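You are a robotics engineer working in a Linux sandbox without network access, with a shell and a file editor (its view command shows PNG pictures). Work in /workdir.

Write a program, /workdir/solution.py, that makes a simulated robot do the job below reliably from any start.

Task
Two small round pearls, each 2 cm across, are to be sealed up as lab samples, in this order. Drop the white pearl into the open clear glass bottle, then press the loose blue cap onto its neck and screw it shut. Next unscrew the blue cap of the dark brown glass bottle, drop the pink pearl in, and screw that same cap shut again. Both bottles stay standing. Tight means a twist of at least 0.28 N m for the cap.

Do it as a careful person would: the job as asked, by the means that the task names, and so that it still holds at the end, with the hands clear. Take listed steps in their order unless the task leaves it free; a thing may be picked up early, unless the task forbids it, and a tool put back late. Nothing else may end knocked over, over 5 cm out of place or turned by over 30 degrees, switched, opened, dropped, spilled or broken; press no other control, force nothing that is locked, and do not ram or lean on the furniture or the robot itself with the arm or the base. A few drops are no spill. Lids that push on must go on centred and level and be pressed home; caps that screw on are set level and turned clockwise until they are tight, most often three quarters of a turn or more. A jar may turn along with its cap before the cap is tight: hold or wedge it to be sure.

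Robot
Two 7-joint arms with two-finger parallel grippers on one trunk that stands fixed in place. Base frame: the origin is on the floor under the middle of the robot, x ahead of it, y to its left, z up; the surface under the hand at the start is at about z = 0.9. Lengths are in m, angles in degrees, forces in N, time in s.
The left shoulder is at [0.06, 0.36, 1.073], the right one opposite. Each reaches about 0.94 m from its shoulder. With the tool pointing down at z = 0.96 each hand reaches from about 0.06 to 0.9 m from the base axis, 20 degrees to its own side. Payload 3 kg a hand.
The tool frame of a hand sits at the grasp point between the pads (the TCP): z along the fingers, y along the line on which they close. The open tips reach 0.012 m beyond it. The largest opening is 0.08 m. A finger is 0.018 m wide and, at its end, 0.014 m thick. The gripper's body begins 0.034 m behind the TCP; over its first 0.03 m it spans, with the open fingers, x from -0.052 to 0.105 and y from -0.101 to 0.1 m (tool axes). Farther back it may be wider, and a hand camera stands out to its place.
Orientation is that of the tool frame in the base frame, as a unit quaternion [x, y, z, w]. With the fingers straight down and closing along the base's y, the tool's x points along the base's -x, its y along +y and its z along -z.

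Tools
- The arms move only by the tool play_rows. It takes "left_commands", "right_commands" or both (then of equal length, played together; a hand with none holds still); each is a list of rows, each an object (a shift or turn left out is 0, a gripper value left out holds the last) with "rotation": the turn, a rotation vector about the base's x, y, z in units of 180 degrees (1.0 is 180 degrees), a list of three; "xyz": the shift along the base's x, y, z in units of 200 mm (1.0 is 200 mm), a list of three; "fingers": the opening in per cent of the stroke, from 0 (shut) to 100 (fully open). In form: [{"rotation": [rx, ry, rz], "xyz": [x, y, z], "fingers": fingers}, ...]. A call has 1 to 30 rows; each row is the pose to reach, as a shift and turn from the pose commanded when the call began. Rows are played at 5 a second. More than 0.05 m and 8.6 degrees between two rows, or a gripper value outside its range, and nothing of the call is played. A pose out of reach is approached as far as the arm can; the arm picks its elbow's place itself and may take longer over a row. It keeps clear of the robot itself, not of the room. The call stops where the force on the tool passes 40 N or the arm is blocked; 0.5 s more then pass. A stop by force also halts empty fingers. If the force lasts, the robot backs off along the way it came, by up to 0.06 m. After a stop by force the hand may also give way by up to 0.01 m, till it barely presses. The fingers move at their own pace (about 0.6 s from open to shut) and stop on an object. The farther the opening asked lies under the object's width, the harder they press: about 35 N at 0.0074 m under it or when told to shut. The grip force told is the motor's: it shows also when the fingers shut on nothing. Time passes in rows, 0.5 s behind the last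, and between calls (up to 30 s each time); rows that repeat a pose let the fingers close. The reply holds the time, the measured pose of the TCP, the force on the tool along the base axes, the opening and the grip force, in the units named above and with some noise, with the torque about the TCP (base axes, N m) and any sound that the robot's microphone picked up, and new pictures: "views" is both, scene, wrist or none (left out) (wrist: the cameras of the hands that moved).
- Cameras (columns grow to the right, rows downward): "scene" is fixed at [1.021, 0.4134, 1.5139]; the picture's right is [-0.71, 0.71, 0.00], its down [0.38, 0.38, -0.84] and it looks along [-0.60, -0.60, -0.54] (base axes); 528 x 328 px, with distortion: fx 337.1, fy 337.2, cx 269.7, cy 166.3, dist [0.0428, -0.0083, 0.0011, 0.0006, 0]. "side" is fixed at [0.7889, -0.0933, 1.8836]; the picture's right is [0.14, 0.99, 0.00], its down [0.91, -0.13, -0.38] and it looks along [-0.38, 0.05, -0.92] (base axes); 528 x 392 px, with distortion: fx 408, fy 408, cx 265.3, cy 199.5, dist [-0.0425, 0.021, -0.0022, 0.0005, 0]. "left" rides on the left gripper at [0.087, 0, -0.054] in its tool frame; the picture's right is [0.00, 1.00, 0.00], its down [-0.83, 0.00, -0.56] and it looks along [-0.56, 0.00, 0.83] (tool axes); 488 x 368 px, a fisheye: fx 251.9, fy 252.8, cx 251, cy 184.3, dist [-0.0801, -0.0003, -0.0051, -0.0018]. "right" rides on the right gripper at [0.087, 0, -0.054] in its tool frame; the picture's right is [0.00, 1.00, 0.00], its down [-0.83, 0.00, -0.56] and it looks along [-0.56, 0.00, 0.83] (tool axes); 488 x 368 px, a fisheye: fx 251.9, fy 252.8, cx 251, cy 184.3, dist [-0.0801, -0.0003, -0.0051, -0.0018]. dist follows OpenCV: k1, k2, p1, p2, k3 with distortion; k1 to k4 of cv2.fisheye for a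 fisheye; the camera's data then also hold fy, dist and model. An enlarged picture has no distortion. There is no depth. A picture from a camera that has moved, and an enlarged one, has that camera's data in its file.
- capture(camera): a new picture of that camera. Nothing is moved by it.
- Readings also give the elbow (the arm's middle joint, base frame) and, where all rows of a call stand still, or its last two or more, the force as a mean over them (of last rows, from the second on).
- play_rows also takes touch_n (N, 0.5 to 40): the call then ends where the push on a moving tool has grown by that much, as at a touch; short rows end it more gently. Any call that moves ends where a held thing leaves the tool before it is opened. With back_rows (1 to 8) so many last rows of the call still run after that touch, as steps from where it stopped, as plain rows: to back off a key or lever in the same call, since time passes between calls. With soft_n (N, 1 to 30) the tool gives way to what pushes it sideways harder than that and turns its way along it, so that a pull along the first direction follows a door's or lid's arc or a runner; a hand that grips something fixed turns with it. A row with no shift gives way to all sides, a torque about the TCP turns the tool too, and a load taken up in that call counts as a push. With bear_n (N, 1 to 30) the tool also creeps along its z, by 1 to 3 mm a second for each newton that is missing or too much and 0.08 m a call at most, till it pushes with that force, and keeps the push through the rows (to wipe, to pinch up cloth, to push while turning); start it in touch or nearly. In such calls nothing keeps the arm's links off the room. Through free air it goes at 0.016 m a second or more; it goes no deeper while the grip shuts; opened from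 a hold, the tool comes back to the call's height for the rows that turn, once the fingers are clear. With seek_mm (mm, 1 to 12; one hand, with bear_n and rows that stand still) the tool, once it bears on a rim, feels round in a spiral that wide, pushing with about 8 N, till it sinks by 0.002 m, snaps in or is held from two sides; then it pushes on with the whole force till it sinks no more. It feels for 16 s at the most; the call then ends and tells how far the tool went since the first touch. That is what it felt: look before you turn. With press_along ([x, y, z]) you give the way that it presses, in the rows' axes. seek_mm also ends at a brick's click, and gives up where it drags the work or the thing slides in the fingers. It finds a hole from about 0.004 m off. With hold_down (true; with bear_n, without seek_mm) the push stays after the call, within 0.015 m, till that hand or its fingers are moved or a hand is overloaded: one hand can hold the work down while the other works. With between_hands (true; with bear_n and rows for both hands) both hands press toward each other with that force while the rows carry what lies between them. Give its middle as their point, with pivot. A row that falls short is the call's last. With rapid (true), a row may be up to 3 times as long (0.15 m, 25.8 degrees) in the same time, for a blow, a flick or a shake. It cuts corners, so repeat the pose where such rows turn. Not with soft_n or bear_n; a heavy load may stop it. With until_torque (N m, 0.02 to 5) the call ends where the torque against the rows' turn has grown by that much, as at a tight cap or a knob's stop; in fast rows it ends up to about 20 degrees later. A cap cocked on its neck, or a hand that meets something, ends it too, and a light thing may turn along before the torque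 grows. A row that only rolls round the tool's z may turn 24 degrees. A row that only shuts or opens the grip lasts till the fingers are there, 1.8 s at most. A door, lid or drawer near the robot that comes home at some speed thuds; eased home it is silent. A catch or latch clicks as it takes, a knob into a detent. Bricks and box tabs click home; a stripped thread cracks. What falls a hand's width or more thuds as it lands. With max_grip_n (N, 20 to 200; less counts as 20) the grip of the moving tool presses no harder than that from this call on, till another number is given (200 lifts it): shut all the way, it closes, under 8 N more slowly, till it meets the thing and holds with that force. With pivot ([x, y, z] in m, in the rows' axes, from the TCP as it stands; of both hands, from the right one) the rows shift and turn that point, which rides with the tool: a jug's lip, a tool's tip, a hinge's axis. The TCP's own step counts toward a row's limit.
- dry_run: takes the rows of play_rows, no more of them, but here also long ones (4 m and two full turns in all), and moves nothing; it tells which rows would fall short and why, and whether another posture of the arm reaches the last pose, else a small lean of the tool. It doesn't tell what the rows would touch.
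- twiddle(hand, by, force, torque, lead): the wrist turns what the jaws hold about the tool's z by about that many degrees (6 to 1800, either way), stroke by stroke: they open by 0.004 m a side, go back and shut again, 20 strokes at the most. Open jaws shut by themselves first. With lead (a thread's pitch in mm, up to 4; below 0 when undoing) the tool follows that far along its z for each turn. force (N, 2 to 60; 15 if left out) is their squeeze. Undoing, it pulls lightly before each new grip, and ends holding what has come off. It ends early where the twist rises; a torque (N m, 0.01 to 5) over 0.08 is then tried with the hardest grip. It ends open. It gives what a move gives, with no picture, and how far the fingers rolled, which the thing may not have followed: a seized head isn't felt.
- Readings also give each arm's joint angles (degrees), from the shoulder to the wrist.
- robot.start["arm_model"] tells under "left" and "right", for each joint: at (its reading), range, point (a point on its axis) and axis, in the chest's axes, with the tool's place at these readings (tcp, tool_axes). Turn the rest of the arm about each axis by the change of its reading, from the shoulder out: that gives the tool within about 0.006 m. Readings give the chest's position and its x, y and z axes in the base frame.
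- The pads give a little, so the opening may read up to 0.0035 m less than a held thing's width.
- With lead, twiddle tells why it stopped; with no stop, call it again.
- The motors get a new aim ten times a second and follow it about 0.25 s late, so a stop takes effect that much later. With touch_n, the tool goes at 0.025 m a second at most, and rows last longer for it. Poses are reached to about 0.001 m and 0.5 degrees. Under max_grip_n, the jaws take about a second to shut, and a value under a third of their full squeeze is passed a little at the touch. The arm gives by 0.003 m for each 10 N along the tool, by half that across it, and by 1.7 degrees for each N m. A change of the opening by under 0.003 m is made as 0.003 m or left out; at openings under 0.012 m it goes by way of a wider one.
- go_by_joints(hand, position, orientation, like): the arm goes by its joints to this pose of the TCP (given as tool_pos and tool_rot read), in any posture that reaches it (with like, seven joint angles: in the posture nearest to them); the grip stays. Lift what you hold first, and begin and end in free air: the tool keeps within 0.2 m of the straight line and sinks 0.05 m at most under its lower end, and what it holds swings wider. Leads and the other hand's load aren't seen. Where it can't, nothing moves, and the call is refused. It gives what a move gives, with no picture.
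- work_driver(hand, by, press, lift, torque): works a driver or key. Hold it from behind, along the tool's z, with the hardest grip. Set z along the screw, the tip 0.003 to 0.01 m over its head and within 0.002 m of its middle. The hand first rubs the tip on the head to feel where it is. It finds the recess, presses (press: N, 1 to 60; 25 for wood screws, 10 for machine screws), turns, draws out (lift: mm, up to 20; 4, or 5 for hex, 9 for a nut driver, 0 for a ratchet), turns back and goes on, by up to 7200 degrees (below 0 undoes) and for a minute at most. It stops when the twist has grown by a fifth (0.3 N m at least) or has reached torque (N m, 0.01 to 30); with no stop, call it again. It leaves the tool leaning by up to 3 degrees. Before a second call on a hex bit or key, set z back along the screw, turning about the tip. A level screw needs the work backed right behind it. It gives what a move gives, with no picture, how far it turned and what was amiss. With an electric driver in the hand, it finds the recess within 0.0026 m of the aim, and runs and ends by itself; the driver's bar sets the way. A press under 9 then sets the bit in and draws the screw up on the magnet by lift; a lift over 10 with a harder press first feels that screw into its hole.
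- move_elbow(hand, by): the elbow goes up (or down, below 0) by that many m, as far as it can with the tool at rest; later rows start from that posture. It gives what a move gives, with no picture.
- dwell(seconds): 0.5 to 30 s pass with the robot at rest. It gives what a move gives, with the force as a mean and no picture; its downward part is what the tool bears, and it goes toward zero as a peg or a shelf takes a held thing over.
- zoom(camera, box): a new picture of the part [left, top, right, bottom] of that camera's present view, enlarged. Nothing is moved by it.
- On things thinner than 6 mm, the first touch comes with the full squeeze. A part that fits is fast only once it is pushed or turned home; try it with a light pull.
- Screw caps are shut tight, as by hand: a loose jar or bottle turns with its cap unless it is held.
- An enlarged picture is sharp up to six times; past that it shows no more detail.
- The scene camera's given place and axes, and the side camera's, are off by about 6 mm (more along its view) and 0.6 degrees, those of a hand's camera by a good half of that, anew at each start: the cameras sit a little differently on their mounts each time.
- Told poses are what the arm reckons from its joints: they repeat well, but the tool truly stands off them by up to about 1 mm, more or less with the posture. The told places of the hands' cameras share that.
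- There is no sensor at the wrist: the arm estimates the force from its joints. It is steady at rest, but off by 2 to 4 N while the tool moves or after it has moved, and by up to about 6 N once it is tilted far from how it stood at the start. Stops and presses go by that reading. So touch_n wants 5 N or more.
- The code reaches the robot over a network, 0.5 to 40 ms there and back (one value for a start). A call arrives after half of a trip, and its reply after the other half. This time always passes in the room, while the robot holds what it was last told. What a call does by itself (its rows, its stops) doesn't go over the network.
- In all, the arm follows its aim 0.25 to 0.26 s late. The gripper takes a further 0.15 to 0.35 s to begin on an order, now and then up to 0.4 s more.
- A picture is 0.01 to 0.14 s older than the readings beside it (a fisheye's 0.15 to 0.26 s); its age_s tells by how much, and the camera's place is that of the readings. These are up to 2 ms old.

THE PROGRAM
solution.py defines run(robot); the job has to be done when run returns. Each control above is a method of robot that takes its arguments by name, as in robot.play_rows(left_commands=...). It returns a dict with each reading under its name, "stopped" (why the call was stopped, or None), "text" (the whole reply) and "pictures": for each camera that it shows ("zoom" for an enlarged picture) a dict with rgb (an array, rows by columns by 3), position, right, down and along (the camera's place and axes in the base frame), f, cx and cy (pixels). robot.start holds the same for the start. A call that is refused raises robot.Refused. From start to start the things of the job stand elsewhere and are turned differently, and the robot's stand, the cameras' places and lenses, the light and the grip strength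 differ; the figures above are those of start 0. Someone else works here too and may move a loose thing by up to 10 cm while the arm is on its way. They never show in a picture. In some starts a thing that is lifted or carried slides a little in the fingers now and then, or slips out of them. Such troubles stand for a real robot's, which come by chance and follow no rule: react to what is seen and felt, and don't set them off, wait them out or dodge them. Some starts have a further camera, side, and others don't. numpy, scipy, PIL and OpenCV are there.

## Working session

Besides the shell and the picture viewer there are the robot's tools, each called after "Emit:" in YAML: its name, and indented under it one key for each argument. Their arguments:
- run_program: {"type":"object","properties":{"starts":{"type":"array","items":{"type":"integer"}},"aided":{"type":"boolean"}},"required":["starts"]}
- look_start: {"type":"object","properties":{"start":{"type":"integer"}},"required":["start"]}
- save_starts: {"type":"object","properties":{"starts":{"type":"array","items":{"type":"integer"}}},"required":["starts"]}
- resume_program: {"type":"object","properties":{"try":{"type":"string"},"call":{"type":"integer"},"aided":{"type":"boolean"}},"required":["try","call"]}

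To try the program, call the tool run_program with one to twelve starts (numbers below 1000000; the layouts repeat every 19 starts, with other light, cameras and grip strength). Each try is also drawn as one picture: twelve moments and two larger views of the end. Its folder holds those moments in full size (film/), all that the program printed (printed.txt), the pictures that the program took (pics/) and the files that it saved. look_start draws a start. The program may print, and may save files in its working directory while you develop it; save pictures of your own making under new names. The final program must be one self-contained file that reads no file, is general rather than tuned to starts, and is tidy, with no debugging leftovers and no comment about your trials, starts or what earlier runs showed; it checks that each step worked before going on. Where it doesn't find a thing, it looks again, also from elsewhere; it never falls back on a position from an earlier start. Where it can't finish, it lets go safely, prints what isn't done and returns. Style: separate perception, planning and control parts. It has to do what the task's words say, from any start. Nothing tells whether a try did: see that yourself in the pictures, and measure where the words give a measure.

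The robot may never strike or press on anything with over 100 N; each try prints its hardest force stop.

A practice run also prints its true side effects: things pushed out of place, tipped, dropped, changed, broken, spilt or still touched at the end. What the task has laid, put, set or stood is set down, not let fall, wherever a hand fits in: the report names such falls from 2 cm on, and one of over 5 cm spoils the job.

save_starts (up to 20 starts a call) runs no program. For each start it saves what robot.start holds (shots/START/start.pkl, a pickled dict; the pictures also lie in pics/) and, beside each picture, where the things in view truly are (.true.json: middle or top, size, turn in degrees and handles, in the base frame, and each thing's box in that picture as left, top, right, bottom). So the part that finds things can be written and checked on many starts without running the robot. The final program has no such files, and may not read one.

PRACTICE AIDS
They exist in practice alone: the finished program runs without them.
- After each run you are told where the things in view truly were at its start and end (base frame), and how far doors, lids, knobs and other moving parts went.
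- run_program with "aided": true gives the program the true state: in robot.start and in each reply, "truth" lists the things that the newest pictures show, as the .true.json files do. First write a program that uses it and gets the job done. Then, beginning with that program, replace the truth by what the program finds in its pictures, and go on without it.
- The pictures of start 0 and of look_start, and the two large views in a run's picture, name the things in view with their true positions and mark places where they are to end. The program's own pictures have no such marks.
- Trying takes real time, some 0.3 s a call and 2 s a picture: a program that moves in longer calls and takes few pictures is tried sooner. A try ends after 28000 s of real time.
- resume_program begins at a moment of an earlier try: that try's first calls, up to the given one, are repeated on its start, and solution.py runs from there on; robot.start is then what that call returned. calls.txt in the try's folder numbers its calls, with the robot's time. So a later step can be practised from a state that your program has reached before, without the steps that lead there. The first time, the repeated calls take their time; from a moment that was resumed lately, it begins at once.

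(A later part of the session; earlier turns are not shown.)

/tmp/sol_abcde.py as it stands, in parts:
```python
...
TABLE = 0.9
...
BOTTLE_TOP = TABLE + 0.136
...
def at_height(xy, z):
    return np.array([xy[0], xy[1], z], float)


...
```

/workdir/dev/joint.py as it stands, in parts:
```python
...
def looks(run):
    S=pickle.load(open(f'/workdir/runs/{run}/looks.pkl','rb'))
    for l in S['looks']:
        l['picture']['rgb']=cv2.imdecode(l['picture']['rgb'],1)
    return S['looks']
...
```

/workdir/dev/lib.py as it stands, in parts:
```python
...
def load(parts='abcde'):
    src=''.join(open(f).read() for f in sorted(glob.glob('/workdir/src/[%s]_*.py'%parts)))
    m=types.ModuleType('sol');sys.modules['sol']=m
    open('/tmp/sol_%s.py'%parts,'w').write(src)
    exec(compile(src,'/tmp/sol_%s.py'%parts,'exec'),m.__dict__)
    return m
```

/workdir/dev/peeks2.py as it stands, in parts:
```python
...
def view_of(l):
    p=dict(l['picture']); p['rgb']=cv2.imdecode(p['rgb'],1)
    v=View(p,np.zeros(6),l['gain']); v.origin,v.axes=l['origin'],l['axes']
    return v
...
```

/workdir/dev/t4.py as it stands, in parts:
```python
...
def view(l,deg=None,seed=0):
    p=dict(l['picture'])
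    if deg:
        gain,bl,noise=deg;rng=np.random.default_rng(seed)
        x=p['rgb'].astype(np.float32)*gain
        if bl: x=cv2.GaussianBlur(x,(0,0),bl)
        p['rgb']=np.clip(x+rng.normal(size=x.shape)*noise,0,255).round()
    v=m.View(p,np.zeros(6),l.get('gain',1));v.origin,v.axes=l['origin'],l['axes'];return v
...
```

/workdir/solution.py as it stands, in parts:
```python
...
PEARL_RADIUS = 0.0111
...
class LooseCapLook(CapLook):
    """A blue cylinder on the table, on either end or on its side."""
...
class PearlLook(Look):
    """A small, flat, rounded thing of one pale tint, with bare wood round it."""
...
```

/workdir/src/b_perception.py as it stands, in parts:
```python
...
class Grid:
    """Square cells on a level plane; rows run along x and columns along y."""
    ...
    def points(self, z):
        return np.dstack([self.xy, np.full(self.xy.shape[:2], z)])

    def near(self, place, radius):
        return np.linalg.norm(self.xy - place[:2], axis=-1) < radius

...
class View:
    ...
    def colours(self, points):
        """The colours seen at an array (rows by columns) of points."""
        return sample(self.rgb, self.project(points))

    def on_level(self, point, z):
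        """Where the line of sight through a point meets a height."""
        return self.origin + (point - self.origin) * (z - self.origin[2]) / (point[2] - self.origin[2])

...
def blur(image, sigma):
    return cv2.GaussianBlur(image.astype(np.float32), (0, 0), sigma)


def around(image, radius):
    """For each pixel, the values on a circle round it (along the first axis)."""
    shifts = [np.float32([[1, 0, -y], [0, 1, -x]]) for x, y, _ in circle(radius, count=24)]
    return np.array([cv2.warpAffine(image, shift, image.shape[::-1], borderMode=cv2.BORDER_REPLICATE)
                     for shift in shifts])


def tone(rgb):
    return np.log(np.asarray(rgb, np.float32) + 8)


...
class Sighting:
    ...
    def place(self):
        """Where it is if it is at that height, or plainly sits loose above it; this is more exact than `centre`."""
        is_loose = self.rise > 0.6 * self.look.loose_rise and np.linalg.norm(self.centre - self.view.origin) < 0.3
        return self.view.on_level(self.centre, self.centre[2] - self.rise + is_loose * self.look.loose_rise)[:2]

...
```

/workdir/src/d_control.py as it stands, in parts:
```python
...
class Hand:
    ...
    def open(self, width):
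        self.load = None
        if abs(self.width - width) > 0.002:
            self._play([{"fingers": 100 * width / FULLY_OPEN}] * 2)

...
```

Emit:
run_program:
  starts: [20,21,22,23,24,25,26,27,28,29,30,31]
  aided: true

```text
start 20: the program ran to its end; ended at 100 s after 85 calls; force stops 0; side effects: none; picture: runs/041_start20/film.png
truly, at the start (base frame, m): coin pearl middle [0.552, -0.287, 0.906], turned -86.0 degrees; lab bottle top [0.658, 0.087, 0.905], turned -159.0 degrees; lab bottle middle [0.658, 0.087, 0.968], turned -159.0 degrees; lab bottle middle [0.544, 0.147, 0.968], turned -94.0 degrees; coin pearl middle [0.745, 0.06, 0.906], turned -13.0 degrees; lab bottle top [0.544, 0.147, 0.905], turned -94.0 degrees; cap middle [0.544, 0.147, 1.029], turned -94.0 degrees; round-nose pliers middle [0.809, 0.21, 0.905], turned -175.0 degrees; round-nose pliers moving handle middle [0.831, 0.185, 0.905], turned to 5.0 degrees (shut 0.0, open 30.0)
truly, at the end (base frame, m): coin pearl middle [0.552, -0.287, 0.906], turned -86.0 degrees; lab bottle top [0.658, 0.087, 0.905], turned -159.0 degrees; lab bottle middle [0.658, 0.087, 0.968], turned -159.0 degrees; lab bottle middle [0.544, 0.147, 0.968], turned -94.0 degrees; coin pearl middle [0.745, 0.06, 0.906], turned -13.0 degrees; lab bottle top [0.544, 0.147, 0.905], turned -94.0 degrees; cap middle [0.544, 0.147, 1.029], turned -94.0 degrees
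truly, parts that move: round-nose pliers moving handle turns from 0 (shut) to 30 (open) degrees: 5 at the start, 5 to 5 on the way, 5 at the end; flat-nose pliers moving handle turns from 0 (shut) to 30 (open) degrees: 5 at the start, 5 to 5 on the way, 5 at the end; bead scale tare key slides from 0 (shut) to 3 (open) mm: -0 at the start, -0 to -0 on the way, -0 at the end
calls 85 robot time 99.5 real 168

start 21: the program ran to its end; ended at 108 s after 82 calls; force stops 0; side effects: none; picture: runs/041_start21/film.png
truly, at the start (base frame, m): coin pearl middle [0.626, -0.377, 0.906], turned -141.0 degrees; lab bottle top [0.585, -0.212, 0.905], turned 98.0 degrees; lab bottle middle [0.585, -0.212, 0.968], turned 98.0 degrees; lab bottle middle [0.608, -0.009, 0.968], turned -160.0 degrees; coin pearl middle [0.798, 0.313, 0.906], turned -51.0 degrees; lab bottle top [0.608, -0.009, 0.905], turned -160.0 degrees; cap middle [0.608, -0.009, 1.029], turned -160.0 degrees; cap middle [0.71, -0.32, 0.913], turned 90.0 degrees; round-nose pliers middle [0.808, 0.16, 0.905], turned -175.0 degrees; round-nose pliers moving handle middle [0.83, 0.135, 0.905], turned to 5.0 degrees (shut 0.0, open 30.0); flat-nose pliers middle [0.812, 0.079, 0.905], turned 170.0 degrees; flat-nose pliers moving handle middle [0.822, 0.05, 0.905], turned to 5.0 degrees (shut 0.0, open 30.0)
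truly, at the end (base frame, m): coin pearl middle [0.626, -0.377, 0.906], turned -141.0 degrees; lab bottle top [0.585, -0.212, 0.905], turned 98.0 degrees; lab bottle middle [0.585, -0.212, 0.968], turned 98.0 degrees; lab bottle middle [0.608, -0.009, 0.968], turned -160.0 degrees; coin pearl middle [0.798, 0.313, 0.906], turned -51.0 degrees; lab bottle top [0.608, -0.009, 0.905], turned -160.0 degrees
truly, parts that move: round-nose pliers moving handle turns from 0 (shut) to 30 (open) degrees: 5 at the start, 5 to 5 on the way, 5 at the end; flat-nose pliers moving handle turns from 0 (shut) to 30 (open) degrees: 5 at the start, 5 to 5 on the way, 5 at the end
calls 82 robot time 107.9 real 182

start 22: the program ran to its end; ended at 75 s after 72 calls; force stops 0; side effects: none; picture: runs/041_start22/film.png
truly, at the start (base frame, m): coin pearl middle [0.605, -0.115, 0.906], turned 147.0 degrees; lab bottle top [0.569, -0.324, 0.905], turned 48.0 degrees; lab bottle middle [0.569, -0.324, 0.968], turned 48.0 degrees; lab bottle middle [0.625, 0.354, 0.968], turned -88.0 degrees; coin pearl middle [0.651, 0.25, 0.906], turned 90.0 degrees; lab bottle top [0.625, 0.354, 0.905], turned -88.0 degrees; cap middle [0.625, 0.354, 1.029], turned -88.0 degrees
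truly, at the end (base frame, m): coin pearl middle [0.605, -0.115, 0.906], turned 147.0 degrees; lab bottle top [0.569, -0.324, 0.905], turned 48.0 degrees; lab bottle middle [0.569, -0.324, 0.968], turned 48.0 degrees; lab bottle middle [0.625, 0.354, 0.968], turned -88.0 degrees; coin pearl middle [0.651, 0.25, 0.906], turned 90.0 degrees; lab bottle top [0.625, 0.354, 0.905], turned -88.0 degrees; cap middle [0.625, 0.354, 1.029], turned -88.0 degrees
truly, parts that move: round-nose pliers moving handle turns from 0 (shut) to 30 (open) degrees: 5 at the start, 5 to 5 on the way, 5 at the end; flat-nose pliers moving handle turns from 0 (shut) to 30 (open) degrees: 5 at the start, 5 to 5 on the way, 5 at the end
calls 72 robot time 74.7 real 133

start 23: the program ran to its end; ended at 98 s after 87 calls; force stops 0; side effects: none; picture: runs/041_start23/film.png
truly, at the start (base frame, m): coin pearl middle [0.599, -0.108, 0.906], turned 122.0 degrees; lab bottle top [0.572, 0.087, 0.905], turned -51.0 degrees; lab bottle middle [0.572, 0.087, 0.968], turned -51.0 degrees; lab bottle middle [0.62, 0.343, 0.968], turned 110.0 degrees; coin pearl middle [0.873, 0.126, 0.906], turned -68.0 degrees; lab bottle top [0.62, 0.343, 0.905], turned 110.0 degrees; cap middle [0.62, 0.343, 1.029], turned 110.0 degrees; cap middle [0.71, -0.17, 0.913], turned 90.0 degrees
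truly, at the end (base frame, m): coin pearl middle [0.599, -0.108, 0.906], turned 122.0 degrees; lab bottle top [0.572, 0.087, 0.905], turned -51.0 degrees; lab bottle middle [0.572, 0.087, 0.968], turned -51.0 degrees; lab bottle middle [0.62, 0.343, 0.968], turned 110.0 degrees; coin pearl middle [0.873, 0.126, 0.906], turned -68.0 degrees; lab bottle top [0.62, 0.343, 0.905], turned 110.0 degrees; cap middle [0.62, 0.343, 1.029], turned 110.0 degrees
truly, parts that move: round-nose pliers moving handle turns from 0 (shut) to 30 (open) degrees: 5 at the start, 5 to 5 on the way, 5 at the end; flat-nose pliers moving handle turns from 0 (shut) to 30 (open) degrees: 5 at the start, 5 to 5 on the way, 5 at the end
calls 87 robot time 98.2 real 166

start 24: the program ran to its end; ended at 96 s after 85 calls; force stops 0; side effects: none; picture: runs/041_start24/film.png
truly, at the start (base frame, m): coin pearl middle [0.587, -0.397, 0.906], turned -83.0 degrees; lab bottle top [0.598, -0.026, 0.905], turned 38.0 degrees; lab bottle middle [0.598, -0.026, 0.968], turned 38.0 degrees; lab bottle middle [0.746, 0.041, 0.968], turned 50.0 degrees; coin pearl middle [0.763, 0.46, 0.906], turned -11.0 degrees
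truly, at the end (base frame, m): coin pearl middle [0.587, -0.397, 0.906], turned -83.0 degrees; lab bottle top [0.598, -0.026, 0.905], turned 38.0 degrees; lab bottle middle [0.598, -0.026, 0.968], turned 38.0 degrees; lab bottle middle [0.746, 0.041, 0.968], turned 50.0 degrees; coin pearl middle [0.763, 0.46, 0.906], turned -11.0 degrees; lab bottle top [0.746, 0.041, 0.905], turned 50.0 degrees
truly, parts that move: flat-nose pliers moving handle turns from 0 (shut) to 30 (open) degrees: 5 at the start, 5 to 5 on the way, 5 at the end; round-nose pliers moving handle turns from 0 (shut) to 30 (open) degrees: 5 at the start, 5 to 5 on the way, 5 at the end
calls 85 robot time 96.3 real 167

start 25: the program ran to its end; ended at 165 s after 144 calls; force stops 0; side effects: none; picture: runs/041_start25/film.png
truly, at the start (base frame, m): coin pearl middle [0.599, -0.16, 0.906], turned -108.0 degrees; lab bottle middle [0.533, -0.066, 0.968], turned -17.0 degrees; lab bottle middle [0.682, -0.044, 0.968], turned -174.0 degrees; coin pearl middle [0.748, 0.412, 0.906], turned 29.0 degrees; cap middle [0.682, -0.044, 1.029], turned -174.0 degrees; cap middle [0.71, -0.22, 0.913], turned 90.0 degrees
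truly, at the end (base frame, m): coin pearl middle [0.599, -0.16, 0.906], turned -108.0 degrees; lab bottle top [0.533, -0.066, 0.905], turned -17.0 degrees; lab bottle middle [0.533, -0.066, 0.968], turned -17.0 degrees; lab bottle middle [0.682, -0.044, 0.968], turned -174.0 degrees; coin pearl middle [0.748, 0.412, 0.906], turned 29.0 degrees; lab bottle top [0.682, -0.044, 0.905], turned -174.0 degrees
truly, parts that move: flat-nose pliers moving handle turns from 0 (shut) to 30 (open) degrees: 5 at the start, 5 to 5 on the way, 5 at the end; round-nose pliers moving handle turns from 0 (shut) to 30 (open) degrees: 5 at the start, 5 to 5 on the way, 5 at the end
Trying to prep: the clear bottle is not where it was seen.
Trying to prep: the clear bottle is not where it was seen.
calls 144 robot time 165.5 real 274

start 26: the program ran to its end; ended at 97 s after 82 calls; force stops 0; side effects: none; picture: runs/041_start26/film.png
truly, at the start (base frame, m): coin pearl middle [0.623, 0.078, 0.906], turned 122.0 degrees; lab bottle top [0.745, -0.047, 0.905], turned 161.0 degrees; lab bottle middle [0.745, -0.047, 0.968], turned 161.0 degrees; lab bottle middle [0.722, 0.098, 0.968], turned -66.0 degrees; coin pearl middle [0.816, 0.395, 0.906], turned 158.0 degrees; lab bottle top [0.722, 0.098, 0.905], turned -66.0 degrees; cap middle [0.722, 0.098, 1.029], turned -66.0 degrees
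truly, at the end (base frame, m): coin pearl middle [0.623, 0.078, 0.906], turned 122.0 degrees; lab bottle top [0.745, -0.047, 0.905], turned 161.0 degrees; lab bottle middle [0.745, -0.047, 0.968], turned 161.0 degrees; lab bottle middle [0.722, 0.098, 0.968], turned -66.0 degrees; coin pearl middle [0.816, 0.395, 0.906], turned 158.0 degrees; lab bottle top [0.722, 0.098, 0.905], turned -66.0 degrees
truly, parts that move: flat-nose pliers moving handle turns from 0 (shut) to 30 (open) degrees: 5 at the start, 5 to 5 on the way, 5 at the end; round-nose pliers moving handle turns from 0 (shut) to 30 (open) degrees: 5 at the start, 5 to 5 on the way, 5 at the end
calls 82 robot time 97.2 real 168

start 27: the program ran to its end; ended at 114 s after 109 calls; force stops 0; side effects: none; picture: runs/041_start27/film.png
truly, at the start (base frame, m): coin pearl middle [0.52, -0.216, 0.906], turned 121.0 degrees; lab bottle top [0.663, -0.046, 0.905], turned 12.0 degrees; lab bottle middle [0.663, -0.046, 0.968], turned 12.0 degrees; lab bottle middle [0.573, 0.186, 0.968], turned -65.0 degrees; coin pearl middle [0.826, 0.383, 0.906], turned 172.0 degrees; lab bottle top [0.573, 0.186, 0.905], turned -65.0 degrees; cap middle [0.573, 0.186, 1.029], turned -65.0 degrees; cap middle [0.71, -0.17, 0.913], turned 90.0 degrees
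truly, at the end (base frame, m): coin pearl middle [0.52, -0.216, 0.906], turned 121.0 degrees; lab bottle top [0.648, 0.045, 0.905], turned -18.0 degrees; lab bottle middle [0.648, 0.045, 0.968], turned -18.0 degrees; lab bottle middle [0.573, 0.186, 0.968], turned -65.0 degrees; coin pearl middle [0.826, 0.383, 0.906], turned 172.0 degrees; lab bottle top [0.573, 0.186, 0.905], turned -65.0 degrees; cap middle [0.573, 0.186, 1.029], turned -65.0 degrees
truly, parts that move: flat-nose pliers moving handle turns from 0 (shut) to 30 (open) degrees: 5 at the start, 5 to 5 on the way, 5 at the end; round-nose pliers moving handle turns from 0 (shut) to 30 (open) degrees: 5 at the start, 5 to 5 on the way, 5 at the end
Trying to prep: the clear bottle is not where it was seen.
calls 109 robot time 113.7 real 193

start 28: the program ran to its end; ended at 101 s after 84 calls; force stops 0; side effects: none; picture: runs/041_start28/film.png
truly, at the start (base frame, m): coin pearl middle [0.517, 0.021, 0.906], turned -145.0 degrees; lab bottle top [0.619, -0.084, 0.905], turned -71.0 degrees; lab bottle middle [0.619, -0.084, 0.968], turned -71.0 degrees; lab bottle middle [0.751, 0.224, 0.968], turned 125.0 degrees; coin pearl middle [0.789, 0.517, 0.906], turned 74.0 degrees; lab bottle top [0.751, 0.224, 0.905], turned 125.0 degrees; cap middle [0.751, 0.224, 1.029], turned 125.0 degrees
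truly, at the end (base frame, m): coin pearl middle [0.517, 0.021, 0.906], turned -145.0 degrees; lab bottle top [0.619, -0.084, 0.905], turned -71.0 degrees; lab bottle middle [0.619, -0.084, 0.968], turned -71.0 degrees; lab bottle middle [0.751, 0.224, 0.968], turned 125.0 degrees; coin pearl middle [0.789, 0.517, 0.906], turned 74.0 degrees; lab bottle top [0.751, 0.224, 0.905], turned 125.0 degrees; cap middle [0.751, 0.224, 1.029], turned 125.0 degrees
truly, parts that move: flat-nose pliers moving handle turns from 0 (shut) to 30 (open) degrees: 5 at the start, 5 to 5 on the way, 5 at the end; round-nose pliers moving handle turns from 0 (shut) to 30 (open) degrees: 5 at the start, 5 to 5 on the way, 5 at the end
calls 84 robot time 101.4 real 173

start 29: the program ran to its end; ended at 96 s after 84 calls; force stops 0; side effects: none; picture: runs/041_start29/film.png
truly, at the start (base frame, m): coin pearl middle [0.61, -0.231, 0.906], turned -158.0 degrees; lab bottle top [0.545, -0.161, 0.905], turned -90.0 degrees; lab bottle middle [0.545, -0.161, 0.968], turned -90.0 degrees; lab bottle middle [0.567, 0.27, 0.968], turned 93.0 degrees; coin pearl middle [0.868, 0.167, 0.906], turned -150.0 degrees; lab bottle top [0.567, 0.27, 0.905], turned 93.0 degrees; cap middle [0.567, 0.27, 1.029], turned 93.0 degrees; cap middle [0.71, -0.17, 0.913], turned 90.0 degrees
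truly, at the end (base frame, m): coin pearl middle [0.61, -0.231, 0.906], turned -158.0 degrees; lab bottle top [0.545, -0.161, 0.905], turned -90.0 degrees; lab bottle middle [0.545, -0.161, 0.968], turned -90.0 degrees; lab bottle middle [0.567, 0.27, 0.968], turned 93.0 degrees; coin pearl middle [0.868, 0.167, 0.906], turned -150.0 degrees; lab bottle top [0.567, 0.27, 0.905], turned 93.0 degrees; cap middle [0.567, 0.27, 1.029], turned 93.0 degrees
truly, parts that move: flat-nose pliers moving handle turns from 0 (shut) to 30 (open) degrees: 5 at the start, 5 to 5 on the way, 5 at the end; round-nose pliers moving handle turns from 0 (shut) to 30 (open) degrees: 5 at the start, 5 to 5 on the way, 5 at the end
calls 84 robot time 95.7 real 162

start 30: the program ran to its end; ended at 107 s after 84 calls; force stops 0; side effects: none; picture: runs/041_start30/film.png
truly, at the start (base frame, m): coin pearl middle [0.601, -0.006, 0.906], turned -175.0 degrees; lab bottle top [0.714, -0.072, 0.905], turned 77.0 degrees; lab bottle middle [0.714, -0.072, 0.968], turned 77.0 degrees; lab bottle middle [0.604, 0.107, 0.968], turned 117.0 degrees; coin pearl middle [0.822, 0.38, 0.906], turned 70.0 degrees; lab bottle top [0.604, 0.107, 0.905], turned 117.0 degrees; cap middle [0.604, 0.107, 1.029], turned 117.0 degrees; cap middle [0.71, -0.27, 0.913], turned 90.0 degrees
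truly, at the end (base frame, m): coin pearl middle [0.601, -0.006, 0.906], turned -175.0 degrees; lab bottle top [0.714, -0.072, 0.905], turned 77.0 degrees; lab bottle middle [0.714, -0.072, 0.968], turned 77.0 degrees; lab bottle middle [0.604, 0.107, 0.968], turned 117.0 degrees; coin pearl middle [0.822, 0.38, 0.906], turned 70.0 degrees; lab bottle top [0.604, 0.107, 0.905], turned 117.0 degrees; cap middle [0.604, 0.107, 1.029], turned 117.0 degrees
truly, parts that move: flat-nose pliers moving handle turns from 0 (shut) to 30 (open) degrees: 5 at the start, 5 to 5 on the way, 5 at the end; round-nose pliers moving handle turns from 0 (shut) to 30 (open) degrees: 5 at the start, 5 to 5 on the way, 5 at the end
calls 84 robot time 106.8 real 179

start 31: the program ran to its end; ended at 106 s after 88 calls; force stops 0; side effects: none; picture: runs/041_start31/film.png
truly, at the start (base frame, m): coin pearl middle [0.572, -0.054, 0.906], turned 172.0 degrees; lab bottle top [0.547, -0.226, 0.905], turned 134.0 degrees; lab bottle middle [0.547, -0.226, 0.968], turned 134.0 degrees; lab bottle middle [0.611, 0.144, 0.968], turned 8.0 degrees; coin pearl middle [0.852, 0.401, 0.906], turned 149.0 degrees; lab bottle top [0.611, 0.144, 0.905], turned 8.0 degrees; cap middle [0.611, 0.144, 1.029], turned 8.0 degrees; cap middle [0.71, -0.17, 0.913], turned 90.0 degrees
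truly, at the end (base frame, m): coin pearl middle [0.572, -0.054, 0.906], turned 172.0 degrees; lab bottle top [0.547, -0.226, 0.905], turned 134.0 degrees; lab bottle middle [0.547, -0.226, 0.968], turned 134.0 degrees; lab bottle middle [0.611, 0.144, 0.968], turned 8.0 degrees; coin pearl middle [0.852, 0.401, 0.906], turned 149.0 degrees; lab bottle top [0.611, 0.144, 0.905], turned 8.0 degrees; cap middle [0.611, 0.144, 1.029], turned 8.0 degrees
truly, parts that move: flat-nose pliers moving handle turns from 0 (shut) to 30 (open) degrees: 5 at the start, 5 to 5 on the way, 5 at the end; round-nose pliers moving handle turns from 0 (shut) to 30 (open) degrees: 5 at the start, 5 to 5 on the way, 5 at the end
calls 88 robot time 105.6 real 187
```

```bash
cd /workdir; grep -v '\] pl' runs/041_start25/log.txt | sed -n 1,70p | cut -c1-170
```

```text
[0 0s] >> let_go
[1 2s] go l [0.4802, 0.3948, 1.3232] yaw -0.2 F [0.2, 1.5, -1.4] Tz -0.16 -0.13 w 0.08 g 0.1 q [-5, -21, 0, 104, 0, 98, -5]     
[2 4s] go r [0.4806, -0.3948, 1.3228] yaw -0.0 F [-1.2, -1.7, 1.7] Tz -0.03 0.08 w 0.08 g 0.0 q [-5, -21, 0, 103, 0, 98, -5]     
[2 4s] >> survey clear bottle brown bottle cap white pearl pink pearl
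[7 6s] see mouth exp [ 0.538 -0.062] range 0.50 [ 0.5384 -0.0612] dz 1.8 sh 0.99  true [0.533, -0.066, 0.968] tilt 0 ERR [5.4 4.8]
[8 6s] see capped exp [ 0.684 -0.044] range 0.57 [ 0.6889 -0.0387] dz 3.1 sh 1.00   
[9 6s] see cap exp [ 0.712 -0.22 ] range 0.59 [ 0.7169 -0.2162] dz 2.1 sh 0.99 axis [0. 0. 1.]  
[10 6s] see white exp [ 0.91  -0.186] range 0.91 NONE   
[11 6s] see white exp [ 0.91  -0.186] range 0.73 NONE   
[12 6s] see white exp [ 0.604 -0.158] range 0.57 [ 0.6051 -0.156 ] dz 7.0 sh 1.00  true [0.599, -0.16, 0.906] tilt 0 ERR [6.1 4. ]
[13 6s] see pink exp [0.744 0.412] range 0.59 [0.7455 0.4127] dz -4.6 sh 1.00  true [0.748, 0.412, 0.906] tilt 0 ERR [-2.5  0.7]
[13 6s] >> calibrate left
[13 6s] >> approach left clear bottle
[14 11s] go l [0.5385, -0.0601, 1.1361] yaw -60.0 F [-0.4, 1.4, -0.5] Tz -0.09 0.02 w 0.08 g 0.0 q [30, 14, 13, 90, -3, 76, -17]     
[16 12s] see mouth exp [ 0.5384 -0.0612] range 0.18 [ 0.534  -0.0634] dz -2.8 sh 0.98  true [0.533, -0.066, 0.968] tilt 0 ERR [1.  2.6]
[20 15s] see mouth exp [ 0.534  -0.0634] range 0.17 [ 0.5337 -0.0629] dz -3.6 sh 0.99  true [0.533, -0.066, 0.968] tilt 0 ERR [0.7 3.1]
[20 15s] << approach cost 1.2 az -60 tilt -0
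[23 19s] see mouth exp [ 0.5337 -0.0629] range 0.17 [ 0.5367 -0.0671] dz -3.4 sh 0.93  true [0.533, -0.066, 0.968] tilt 0 ERR [ 3.7 -1.1]
[26 21s] see mouth exp [ 0.5337 -0.0629] range 0.13 [ 0.5372 -0.0667] dz -2.8 sh 0.78  true [0.533, -0.066, 0.968] tilt 0 ERR [ 4.2 -0.7]
[29 27s] see mouth exp [ 0.5337 -0.0629] range 0.13 [ 0.5292 -0.0658] dz -2.2 sh 0.76  true [0.533, -0.066, 0.968] tilt 0 ERR [-3.8  0.2]
[32 29s] see mouth exp [ 0.5337 -0.0629] range 0.17 [ 0.5296 -0.0656] dz -3.0 sh 0.99  true [0.533, -0.066, 0.968] tilt 0 ERR [-3.4  0.4]
[33 32s] go l [0.4795, 0.3961, 1.323] yaw 0.1 F [1.1, 0.0, -1.0] Tz -0.06 0.15 w 0.08 g 0.1 q [-5, -21, 0, 103, 0, 98, -5]     
[33 32s] << calibrate [-2.3  2.1 -1.4] [ 0.11  0.04 -0.02]
[33 32s] >> calibrate right
[33 32s] >> approach right clear bottle
[34 35s] go r [0.5486, -0.2279, 1.2173] yaw 29.5 F [0.9, -2.1, 2.0] Tz -0.02 0.02 w 0.08 g 0.0 q [-24, -11, 37, 107, 0, 84, -16]     
[35 37s] go r [0.5334, -0.063, 1.1365] yaw 59.8 F [0.5, -1.4, 2.0] Tz -0.09 0.14 w 0.08 g 0.0 q [-42, -1, 74, 109, 1, 71, -28]     
[37 38s] see mouth exp [ 0.5337 -0.0629] range 0.18 [ 0.5348 -0.0619] dz 1.1 sh 0.94  true [0.533, -0.066, 0.968] tilt 0 ERR [1.8 4.1]
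[40 39s] see mouth exp [ 0.5348 -0.0619] range 0.17 [ 0.5347 -0.062 ] dz 1.1 sh 0.97  true [0.533, -0.066, 0.968] tilt 0 ERR [1.7 4. ]
[40 39s] << approach cost 1.7 az 60 tilt -0
[43 43s] see mouth exp [ 0.5347 -0.062 ] range 0.17 [ 0.5372 -0.0668] dz 0.8 sh 0.99  true [0.533, -0.066, 0.968] tilt 0 ERR [ 4.2 -0.8]
[46 46s] see mouth exp [ 0.5347 -0.062 ] range 0.13 [ 0.5372 -0.0672] dz 0.8 sh 0.97  true [0.533, -0.066, 0.968] tilt 0 ERR [ 4.2 -1.2]
[49 52s] see mouth exp [ 0.5347 -0.062 ] range 0.13 NONE  true [0.533, -0.066, 0.968] tilt 0 
[49 52s] PRINT Trying to prep: the clear bottle is not where it was seen.
[49 52s] >> let_go
[51 54s] go r [0.528, -0.0574, 1.1489] yaw 150.1 F [0.3, -1.1, 0.1] Tz -0.05 0.11 w 0.08 g 0.0 q [-48, 31, 99, 106, -39, 84, -91]     
[52 56s] go r [0.5557, -0.2257, 1.1505] yaw 73.4 F [-0.3, -1.7, 0.4] Tz -0.02 -0.13 w 0.08 g 0.1 q [-28, 2, 51, 105, -20, 91, -48]     
[53 59s] go r [0.442, -0.3921, 1.379] yaw -0.2 F [-0.4, -0.3, 1.5] Tz -0.05 0.03 w 0.08 g 0.0 q [-5, -29, 0, 103, 0, 97, -5]     
[54 60s] go r [0.4806, -0.3956, 1.3225] yaw -0.1 F [-1.4, -2.2, 3.0] Tz 0.05 0.0 w 0.08 g 0.1 q [-5, -21, 0, 104, 0, 98, -5]     
[54 60s] >> survey clear bottle brown bottle cap white pearl pink pearl
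[59 62s] see mouth exp [ 0.5347 -0.062 ] range 0.50 [ 0.5383 -0.0613] dz 1.8 sh 0.99  true [0.533, -0.066, 0.968] tilt 0 ERR [5.3 4.7]
[60 62s] see capped exp [ 0.6889 -0.0387] range 0.58 [ 0.6885 -0.039 ] dz 2.7 sh 1.00   
[61 62s] see cap exp [ 0.7169 -0.2162] range 0.59 [ 0.7166 -0.2163] dz 1.2 sh 1.00 axis [0. 0. 1.]  
[62 62s] see white exp [ 0.6051 -0.156 ] range 0.57 [ 0.6049 -0.156 ] dz 6.1 sh 1.00  true [0.599, -0.16, 0.906] tilt 0 ERR [5.9 4. ]
[63 62s] see pink exp [0.7455 0.4127] range 0.59 [0.7495 0.4101] dz 0.3 sh 1.00  true [0.748, 0.412, 0.906] tilt 0 ERR [ 1.5 -1.9]
[63 62s] >> calibrate right
[63 62s] >> approach right clear bottle
[64 66s] go r [0.5531, -0.2298, 1.2168] yaw 44.6 F [-0.5, -1.9, 1.1] Tz 0.06 -0.04 w 0.08 g 0.0 q [-20, -10, 34, 106, -1, 84, -31]     
[65 69s] go r [0.5382, -0.0614, 1.136] yaw 90.2 F [0.6, -0.3, 1.9] Tz -0.03 0.05 w 0.08 g 0.1 q [-24, 1, 57, 108, -1, 72, -57]     
[67 70s] see mouth exp [ 0.5383 -0.0613] range 0.18 [ 0.5326 -0.0621] dz 1.0 sh 0.88  true [0.533, -0.066, 0.968] tilt 0 ERR [-0.4  3.9]
[70 72s] see mouth exp [ 0.5326 -0.0621] range 0.17 [ 0.5328 -0.0623] dz 0.9 sh 0.91  true [0.533, -0.066, 0.968] tilt 0 ERR [-0.2  3.7]
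[70 72s] << approach cost 1.6 az 90 tilt -0
[73 76s] see mouth exp [ 0.5328 -0.0623] range 0.17 [ 0.5373 -0.0648] dz 0.4 sh 0.97  true [0.533, -0.066, 0.968] tilt 0 ERR [4.3 1.2]
[76 78s] see mouth exp [ 0.5328 -0.0623] range 0.13 [ 0.5378 -0.0651] dz 1.3 sh 0.83  true [0.533, -0.066, 0.968] tilt 0 ERR [4.8 0.9]
[79 84s] see mouth exp [ 0.5328 -0.0623] range 0.13 NONE  true [0.533, -0.066, 0.968] tilt 0 
[79 84s] PRINT Trying to prep: the clear bottle is not where it was seen.
[79 84s] >> let_go
[81 88s] go r [0.552, -0.2311, 1.2206] yaw 89.5 F [-0.3, 0.2, -0.5] Tz -0.04 0.2 w 0.08 g 0.0 q [-19, -10, 32, 106, 0, 84, -76]     
[82 91s] go r [0.4796, -0.3958, 1.3229] yaw -0.2 F [2.9, 1.1, -1.0] Tz -0.05 0.01 w 0.08 g 0.1 q [-6, -21, 0, 104, 0, 98, -5]     
[82 91s] >> survey clear bottle brown bottle cap white pearl pink pearl
[86 92s] see mouth exp [ 0.5328 -0.0623] range 0.50 [ 0.5384 -0.0609] dz 1.9 sh 0.99  true [0.533, -0.066, 0.968] tilt 0 ERR [5.4 5.1]
[87 92s] see capped exp [ 0.6885 -0.039 ] range 0.58 [ 0.6887 -0.0386] dz 2.9 sh 1.00   
[88 92s] see cap exp [ 0.7166 -0.2163] range 0.59 [ 0.7166 -0.216 ] dz 1.2 sh 0.99 axis [0. 0. 1.]  
[89 92s] see white exp [ 0.6049 -0.156 ] range 0.57 [ 0.605  -0.1557] dz 7.6 sh 1.00  true [0.599, -0.16, 0.906] tilt 0 ERR [6.  4.3]
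[90 92s] see pink exp [0.7495 0.4101] range 0.59 [0.7494 0.4102] dz -0.3 sh 1.00  true [0.748, 0.412, 0.906] tilt 0 ERR [ 1.4 -1.8]
[90 92s] >> calibrate right
[90 92s] >> approach right clear bottle
[91 96s] go r [0.5517, -0.2312, 1.2184] yaw 59.4 F [0.0, -0.4, 1.2] Tz 0.0 -0.05 w 0.08 g 0.0 q [-18, -10, 32, 106, -1, 84, -46]     
[92 98s] go r [0.5378, -0.0613, 1.1361] yaw 120.1 F [-0.4, -1.3, 1.2] Tz 0.0 0.0 w 0.08 g 0.0 q [-22, 1, 55, 108, -1, 72, -87]     
[94 99s] see mouth exp [ 0.5384 -0.0609] range 0.18 [ 0.531  -0.0629] dz 1.1 sh 0.86  true [0.533, -0.066, 0.968] tilt 0 ERR [-2.   3.1]
```

```bash
cd /workdir; cat > dev/peeks3.py <<'E'
import pickle,sys,cv2,glob,numpy as np
sys.path.insert(0,'/workdir'); sys.path.insert(0,'/workdir/dev')
from peeks2 import *
import os
if not os.path.exists('dev/empty.pkl'):
    E=[]
    for f in sorted(glob.glob('runs/041_*/looks.pkl')):
        for l in pickle.load(open(f,'rb'))['looks']:
            if l['look']=='inside': l['run']=f.split('/')[1]; E.append(l)
    pickle.dump(E,open('dev/empty.pkl','wb'))
E=pickle.load(open('dev/empty.pkl','rb'))
def score(view,place,w,core_r=4,step=0.02,ring_r=0.013):
    grid=Grid(place[:2]-0.045,place[:2]+0.045,0.001)
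    z=TABLE+0.012
    window=grid.near(view.on_level(at_height(place,BOTTLE_TOP),z),0.024)
    tint=blur(tone(view.colours(grid.points(z)))@np.float32(w),0.6)
    core=around(tint,core_r).min(0)
    ring=around(np.where(window,tint,np.float32(-1)),ring_r/grid.step)
    s=np.clip((core-ring)/step,-0.4,1).mean(0)*(around(window.astype(np.float32),core_r).min(0)>0.5)
    return s.max(), core.flat[s.argmax()], grid.xy.reshape(-1,2)[s.argmax()]
if __name__=='__main__':
  print(len(E),'old false',sum(l['found'] is not None for l in E))
  V=[view_of(l) for l in items]; VE=[view_of(l) for l in E]
  for w in ([-1,0.5,0.5],[-1,0,1]):
    for cr,st in ((3,0.02),(4,0.02),(4,0.04)):
      pos=np.array([score(v,l['expected'],w,cr,st)[:2] for v,l in list(zip(V,items))[0::2]])
      neg=np.array([score(v,l['expected'],w,cr,st)[:2] for v,l in zip(VE,E)])
      print(w,cr,st); print(' pos',pos[np.argsort(pos[:,0])][:8].round(2).tolist(), 'tint min',np.sort(pos[:,1])[:4].round(3)); print(' neg',neg[np.argsort(-neg[:,0])][:8].round(2).tolist(),'tint max',np.sort(neg[:,1])[-4:].round(3))
  pos=np.array([score(v,l['expected'],[1,-2,1])[:2] for v,l in list(zip(V,items))[1::2]])
  print('pink',pos.round(2).tolist())
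E
python3 dev/peeks3.py
```

```text
88 old false 0
[-1, 0.5, 0.5] 3 0.02
 pos [[1.0, -0.05999999865889549], [1.0, -0.05999999865889549], [1.0, -0.05999999865889549], [1.0, -0.07999999821186066], [1.0, -0.07999999821186066], [1.0, -0.05999999865889549], [1.0, -0.07000000029802322], [1.0, -0.07000000029802322]] tint min [-0.188 -0.154 -0.09  -0.084]
 neg [[1.0, -0.23999999463558197], [1.0, -0.1599999964237213], [1.0, -0.11999999731779099], [1.0, -0.1899999976158142], [1.0, -0.15000000596046448], [1.0, -0.1599999964237213], [1.0, -0.09000000357627869], [1.0, -0.17000000178813934]] tint max [-0.071 -0.069 -0.067 -0.061]
[-1, 0.5, 0.5] 4 0.02
 pos [[0.9399999976158142, -0.10000000149011612], [0.9900000095367432, -0.05999999865889549], [1.0, -0.05999999865889549], [1.0, -0.05999999865889549], [1.0, -0.10000000149011612], [1.0, -0.05999999865889549], [1.0, -0.07000000029802322], [1.0, -0.09000000357627869]] tint min [-0.196 -0.156 -0.104 -0.103]
 neg [[1.0, -0.12999999523162842], [1.0, -0.1899999976158142], [1.0, -0.15000000596046448], [1.0, -0.11999999731779099], [1.0, -0.17000000178813934], [1.0, -0.11999999731779099], [1.0, -0.15000000596046448], [1.0, -0.07999999821186066]] tint max [-0.068 -0.066 -0.065 -0.025]
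[-1, 0.5, 0.5] 4 0.04
 pos [[0.8999999761581421, -0.10000000149011612], [0.9300000071525574, -0.05999999865889549], [0.9599999785423279, -0.07000000029802322], [0.9800000190734863, -0.05999999865889549], [0.9800000190734863, -0.07000000029802322], [0.9900000095367432, -0.07999999821186066], [0.9900000095367432, -0.05999999865889549], [0.9900000095367432, -0.05000000074505806]] tint min [-0.19  -0.101 -0.085 -0.084]
 neg [[1.0, -0.1599999964237213], [1.0, -0.12999999523162842], [1.0, -0.17000000178813934], [0.9900000095367432, -0.1899999976158142], [0.9800000190734863, -0.11999999731779099], [0.9800000190734863, -0.11999999731779099], [0.9800000190734863, -0.09000000357627869], [0.9800000190734863, -0.17000000178813934]] tint max [-0.073 -0.07  -0.067 -0.066]
[-1, 0, 1] 3 0.02
 pos [[1.0, -0.09000000357627869], [1.0, -0.12999999523162842], [1.0, -0.09000000357627869], [1.0, -0.10999999940395355], [1.0, -0.09000000357627869], [1.0, -0.07999999821186066], [1.0, -0.10000000149011612], [1.0, -0.10000000149011612]] tint min [-0.232 -0.217 -0.13  -0.13 ]
 neg [[1.0, -0.3400000035762787], [1.0, -0.23000000417232513], [1.0, -0.17000000178813934], [1.0, -0.11999999731779099], [1.0, -0.23000000417232513], [1.0, -0.20999999344348907], [1.0, -0.25999999046325684], [1.0, -0.27000001072883606]] tint max [-0.107 -0.098 -0.09  -0.087]
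[-1, 0, 1] 4 0.02
 pos [[0.9300000071525574, -0.15000000596046448], [1.0, -0.09000000357627869], [1.0, -0.10000000149011612], [1.0, -0.09000000357627869], [1.0, -0.15000000596046448], [1.0, -0.09000000357627869], [1.0, -0.10999999940395355], [1.0, -0.12999999523162842]] tint min [-0.234 -0.218 -0.154 -0.151]
 neg [[1.0, -0.17000000178813934], [1.0, -0.23000000417232513], [1.0, -0.1599999964237213], [1.0, -0.11999999731779099], [1.0, -0.18000000715255737], [1.0, -0.20999999344348907], [1.0, -0.2199999988079071], [1.0, -0.27000001072883606]] tint max [-0.103 -0.092 -0.092 -0.046]
[-1, 0, 1] 4 0.04
 pos [[0.9100000262260437, -0.15000000596046448], [0.9599999785423279, -0.09000000357627869], [1.0, -0.09000000357627869], [1.0, -0.09000000357627869], [1.0, -0.12999999523162842], [1.0, -0.09000000357627869], [1.0, -0.10000000149011612], [1.0, -0.12999999523162842]] tint min [-0.234 -0.146 -0.133 -0.131]
 neg [[1.0, -0.17000000178813934], [1.0, -0.2199999988079071], [1.0, -0.25], [1.0, -0.1899999976158142], [0.9900000095367432, -0.17000000178813934], [0.9900000095367432, -0.11999999731779099], [0.9800000190734863, -0.23000000417232513], [0.9800000190734863, -0.20999999344348907]] tint max [-0.098 -0.093 -0.09  -0.046]
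pink [[1.0, 0.2199999988079071], [1.0, 0.18000000715255737], [1.0, 0.25], [1.0, 0.28999999165534973], [1.0, 0.28999999165534973], [1.0, 0.25999999046325684], [1.0, 0.23000000417232513], [1.0, 0.25999999046325684], [1.0, 0.1899999976158142], [1.0, 0.2800000011920929], [1.0, 0.11999999731779099], [1.0, 0.3100000023841858], [1.0, 0.28999999165534973], [1.0, 0.2199999988079071], [1.0, 0.2800000011920929], [1.0, 0.23000000417232513], [0.9399999976158142, 0.1899999976158142], [1.0, 0.20000000298023224], [1.0, 0.30000001192092896], [1.0, 0.25]]
```

```bash
cd /workdir; python3 - <<'E'
import pickle,glob,cv2,numpy as np
tiles=[]
n=0
for f in sorted(glob.glob('runs/03[69]_*/looks.pkl')+glob.glob('runs/041_*/looks.pkl')):
    for l in pickle.load(open(f,'rb'))['looks']:
        t=l['truth']
        if l['look']=='mouth' and t and np.linalg.norm(l['origin']-l['expected'])<0.3 and np.hypot(*(np.array(t['centre'][:2])-l['expected'][:2]))<0.015 and t['tilt']<3:
            n+=1
            if l['found'] is None:
                im=cv2.resize(np.ascontiguousarray(cv2.imdecode(l['picture']['rgb'],1)[...,::-1]),(400,400))
                cv2.putText(im,'%s %d r%.2f'%(f.split('/')[1],l['call'],np.linalg.norm(l['origin']-l['expected'])),(2,14),0,0.5,(0,0,255),1)
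                tiles.append(im)
print(n,len(tiles))
while len(tiles)%4: tiles.append(np.zeros_like(tiles[0]))
cv2.imwrite('view/miss.png',np.vstack([np.hstack(tiles[i:i+4]) for i in range(0,len(tiles),4)]))
E
```

```text
451 6
```

View /workdir/view/miss.png

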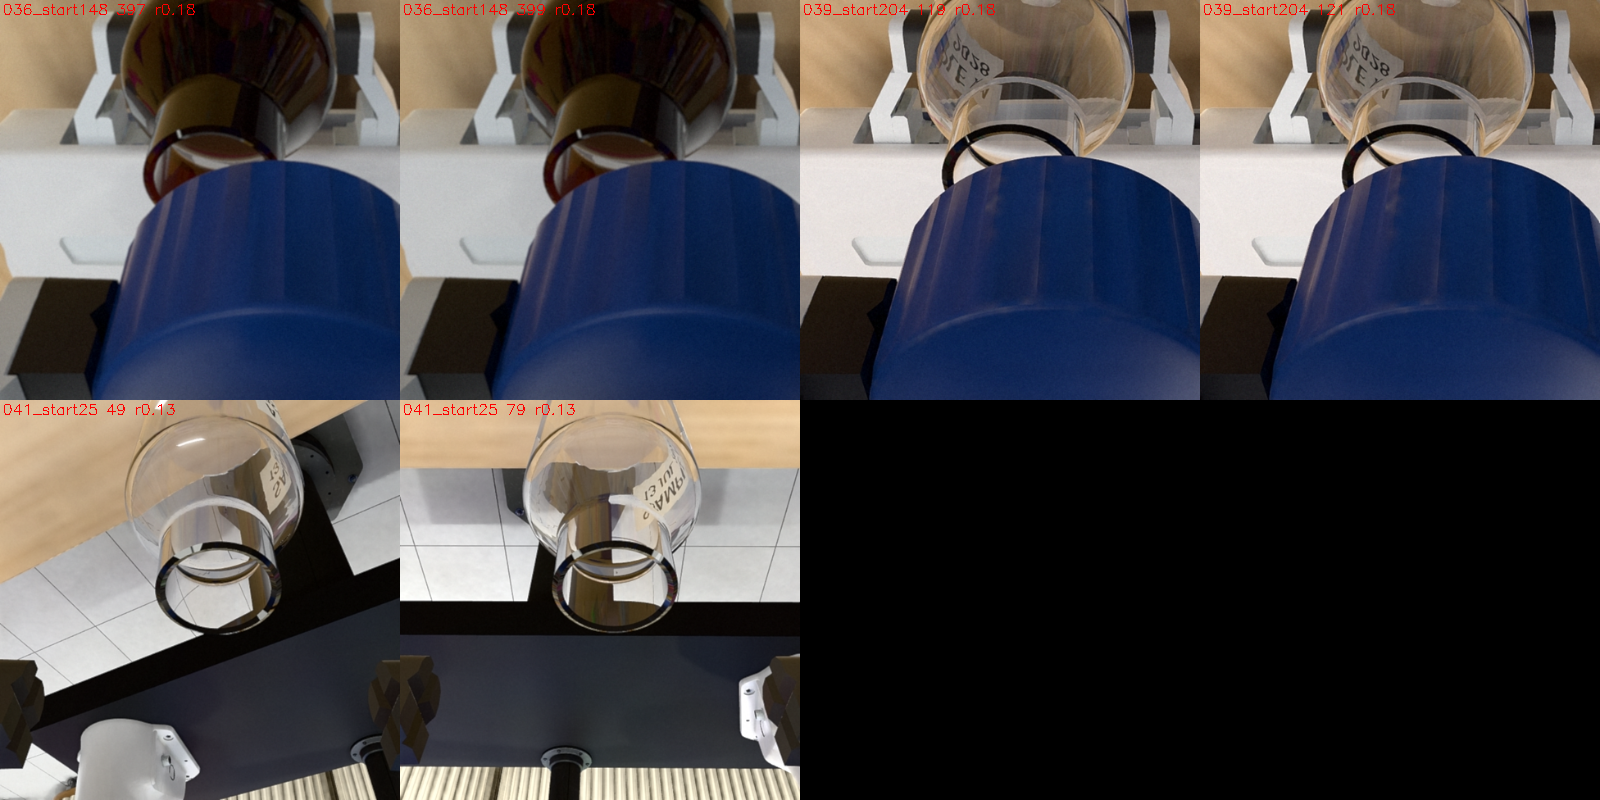

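```bash
cd /workdir; cat > dev/peeks4.py <<'E'
import sys
sys.path.insert(0,'/workdir/dev')
from peeks3 import *
import solution as S
M=S._measure if hasattr(S,'_measure') else S.measure
class L(Look):
    height, size, roughness = PearlLook.height + 0.005, PearlLook.size, 0.0012
    outlines = PearlLook.outlines
    poses = LooseCapLook.poses
    least_likeness, least_edge, least_share = 0.85, 0.01, 0.7
    inner=0.4
    def __init__(s,w): s.w=np.float32(w)
    def likeness(self, flat, step):
        tint = blur(self.contrast(flat), 0.6)
        inside, outside = (around(tint, part * PEARL_RADIUS / step) for part in (self.inner, 1.15))
        return blur(np.clip((inside - outside) / 0.02, -0.4, 1).mean(0), 1.0)
    def contrast(self, rgb):
        return tone(rgb) @ self.w
V=[view_of(l) for l in items]; VE=[view_of(l) for l in E]
def ev(look,pairs):
    out=[]
    for v,l in pairs:
        s=M(v,look,l['expected'],0.025)
        out.append(0 if s is None else s.share)
    return np.sort(out).round(2)
from multiprocessing import Pool
def job(a):
    ll,ls=a
    W,P=L([-1,.5,.5]),L([1,-2,1])
    for k in (W,P): k.least_likeness,k.least_share=ll,ls
    Z=list(zip(V,items))
    return a,ev(W,Z[0::2])[:8],ev(W,zip(VE,E))[-8:],ev(P,Z[1::2])[:8],ev(P,zip(VE,E))[-5:]
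with Pool(4) as p:
  for r in p.map(job,[(0.85,0.5),(0.6,0.5),(0.4,0.5)]):
    print(r[0]); print(' white pos',r[1],'\n white neg',r[2],'\n pink pos',r[3],'\n pink neg',r[4])
E
timeout 550 python3 dev/peeks4.py
```

```text
(0.85, 0.5)
 white pos [0.64 0.67 0.71 0.83 0.85 0.85 0.86 0.89] 
 white neg [0.67 0.67 0.67 0.71 0.74 0.74 0.75 0.76] 
 pink pos [0.   0.   0.   0.88 0.89 0.92 0.93 0.94] 
 pink neg [0.65 0.74 0.75 0.83 0.89]
(0.6, 0.5)
 white pos [0.64 0.67 0.71 0.83 0.85 0.85 0.86 0.89] 
 white neg [0.67 0.71 0.71 0.74 0.74 0.75 0.76 0.81] 
 pink pos [0.   0.   0.   0.88 0.89 0.92 0.93 0.94] 
 pink neg [0.75 0.75 0.75 0.83 0.89]
(0.4, 0.5)
 white pos [0.64 0.67 0.71 0.83 0.85 0.85 0.86 0.89] 
 white neg [0.67 0.71 0.71 0.74 0.74 0.75 0.76 0.81] 
 pink pos [0.   0.   0.   0.88 0.89 0.92 0.93 0.94] 
 pink neg [0.75 0.75 0.75 0.83 0.89]
```

```bash
cd /workdir; sed -i '/^from multiprocessing/,$d' dev/peeks4.py; cat >> dev/peeks4.py <<'E'
from multiprocessing import Pool
def job(a):
    le,ls,within=a
    P=L([1,-2,1]); P.least_edge,P.least_share,P.least_likeness=le,ls,0.7
    Z=list(zip(V,items))
    r=[(l['run'],M(v,P,l['expected'],within)) for v,l in Z[1::2]]
    return a,[n for n,s in r if s is None],np.sort([s.share for n,s in r if s]).round(2)[:5],ev(P,zip(VE,E))[-5:]
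with Pool(4) as p:
  for r in p.map(job,[(0.02,0.5,0.025),(0.04,0.5,0.025),(0.04,0.5,0.03),(0.04,0.35,0.03)]): print(*r)
E
timeout 550 python3 dev/peeks4.py
```

```text
(0.02, 0.5, 0.025) ['036_start10', '036_start52', '039_start208'] [0.79 0.89 0.97 0.99 1.  ] [0.   0.5  0.53 0.61 0.67]
(0.04, 0.5, 0.025) ['036_start10', '036_start52', '039_start208'] [0.71 0.88 0.94 0.97 0.97] [0 0 0 0 0]
(0.04, 0.5, 0.03) ['036_start10', '036_start52', '039_start208'] [0.71 0.88 0.94 0.97 0.97] [0 0 0 0 0]
(0.04, 0.35, 0.03) ['036_start10', '036_start52', '039_start208'] [0.71 0.88 0.94 0.97 0.97] [0 0 0 0 0]
```

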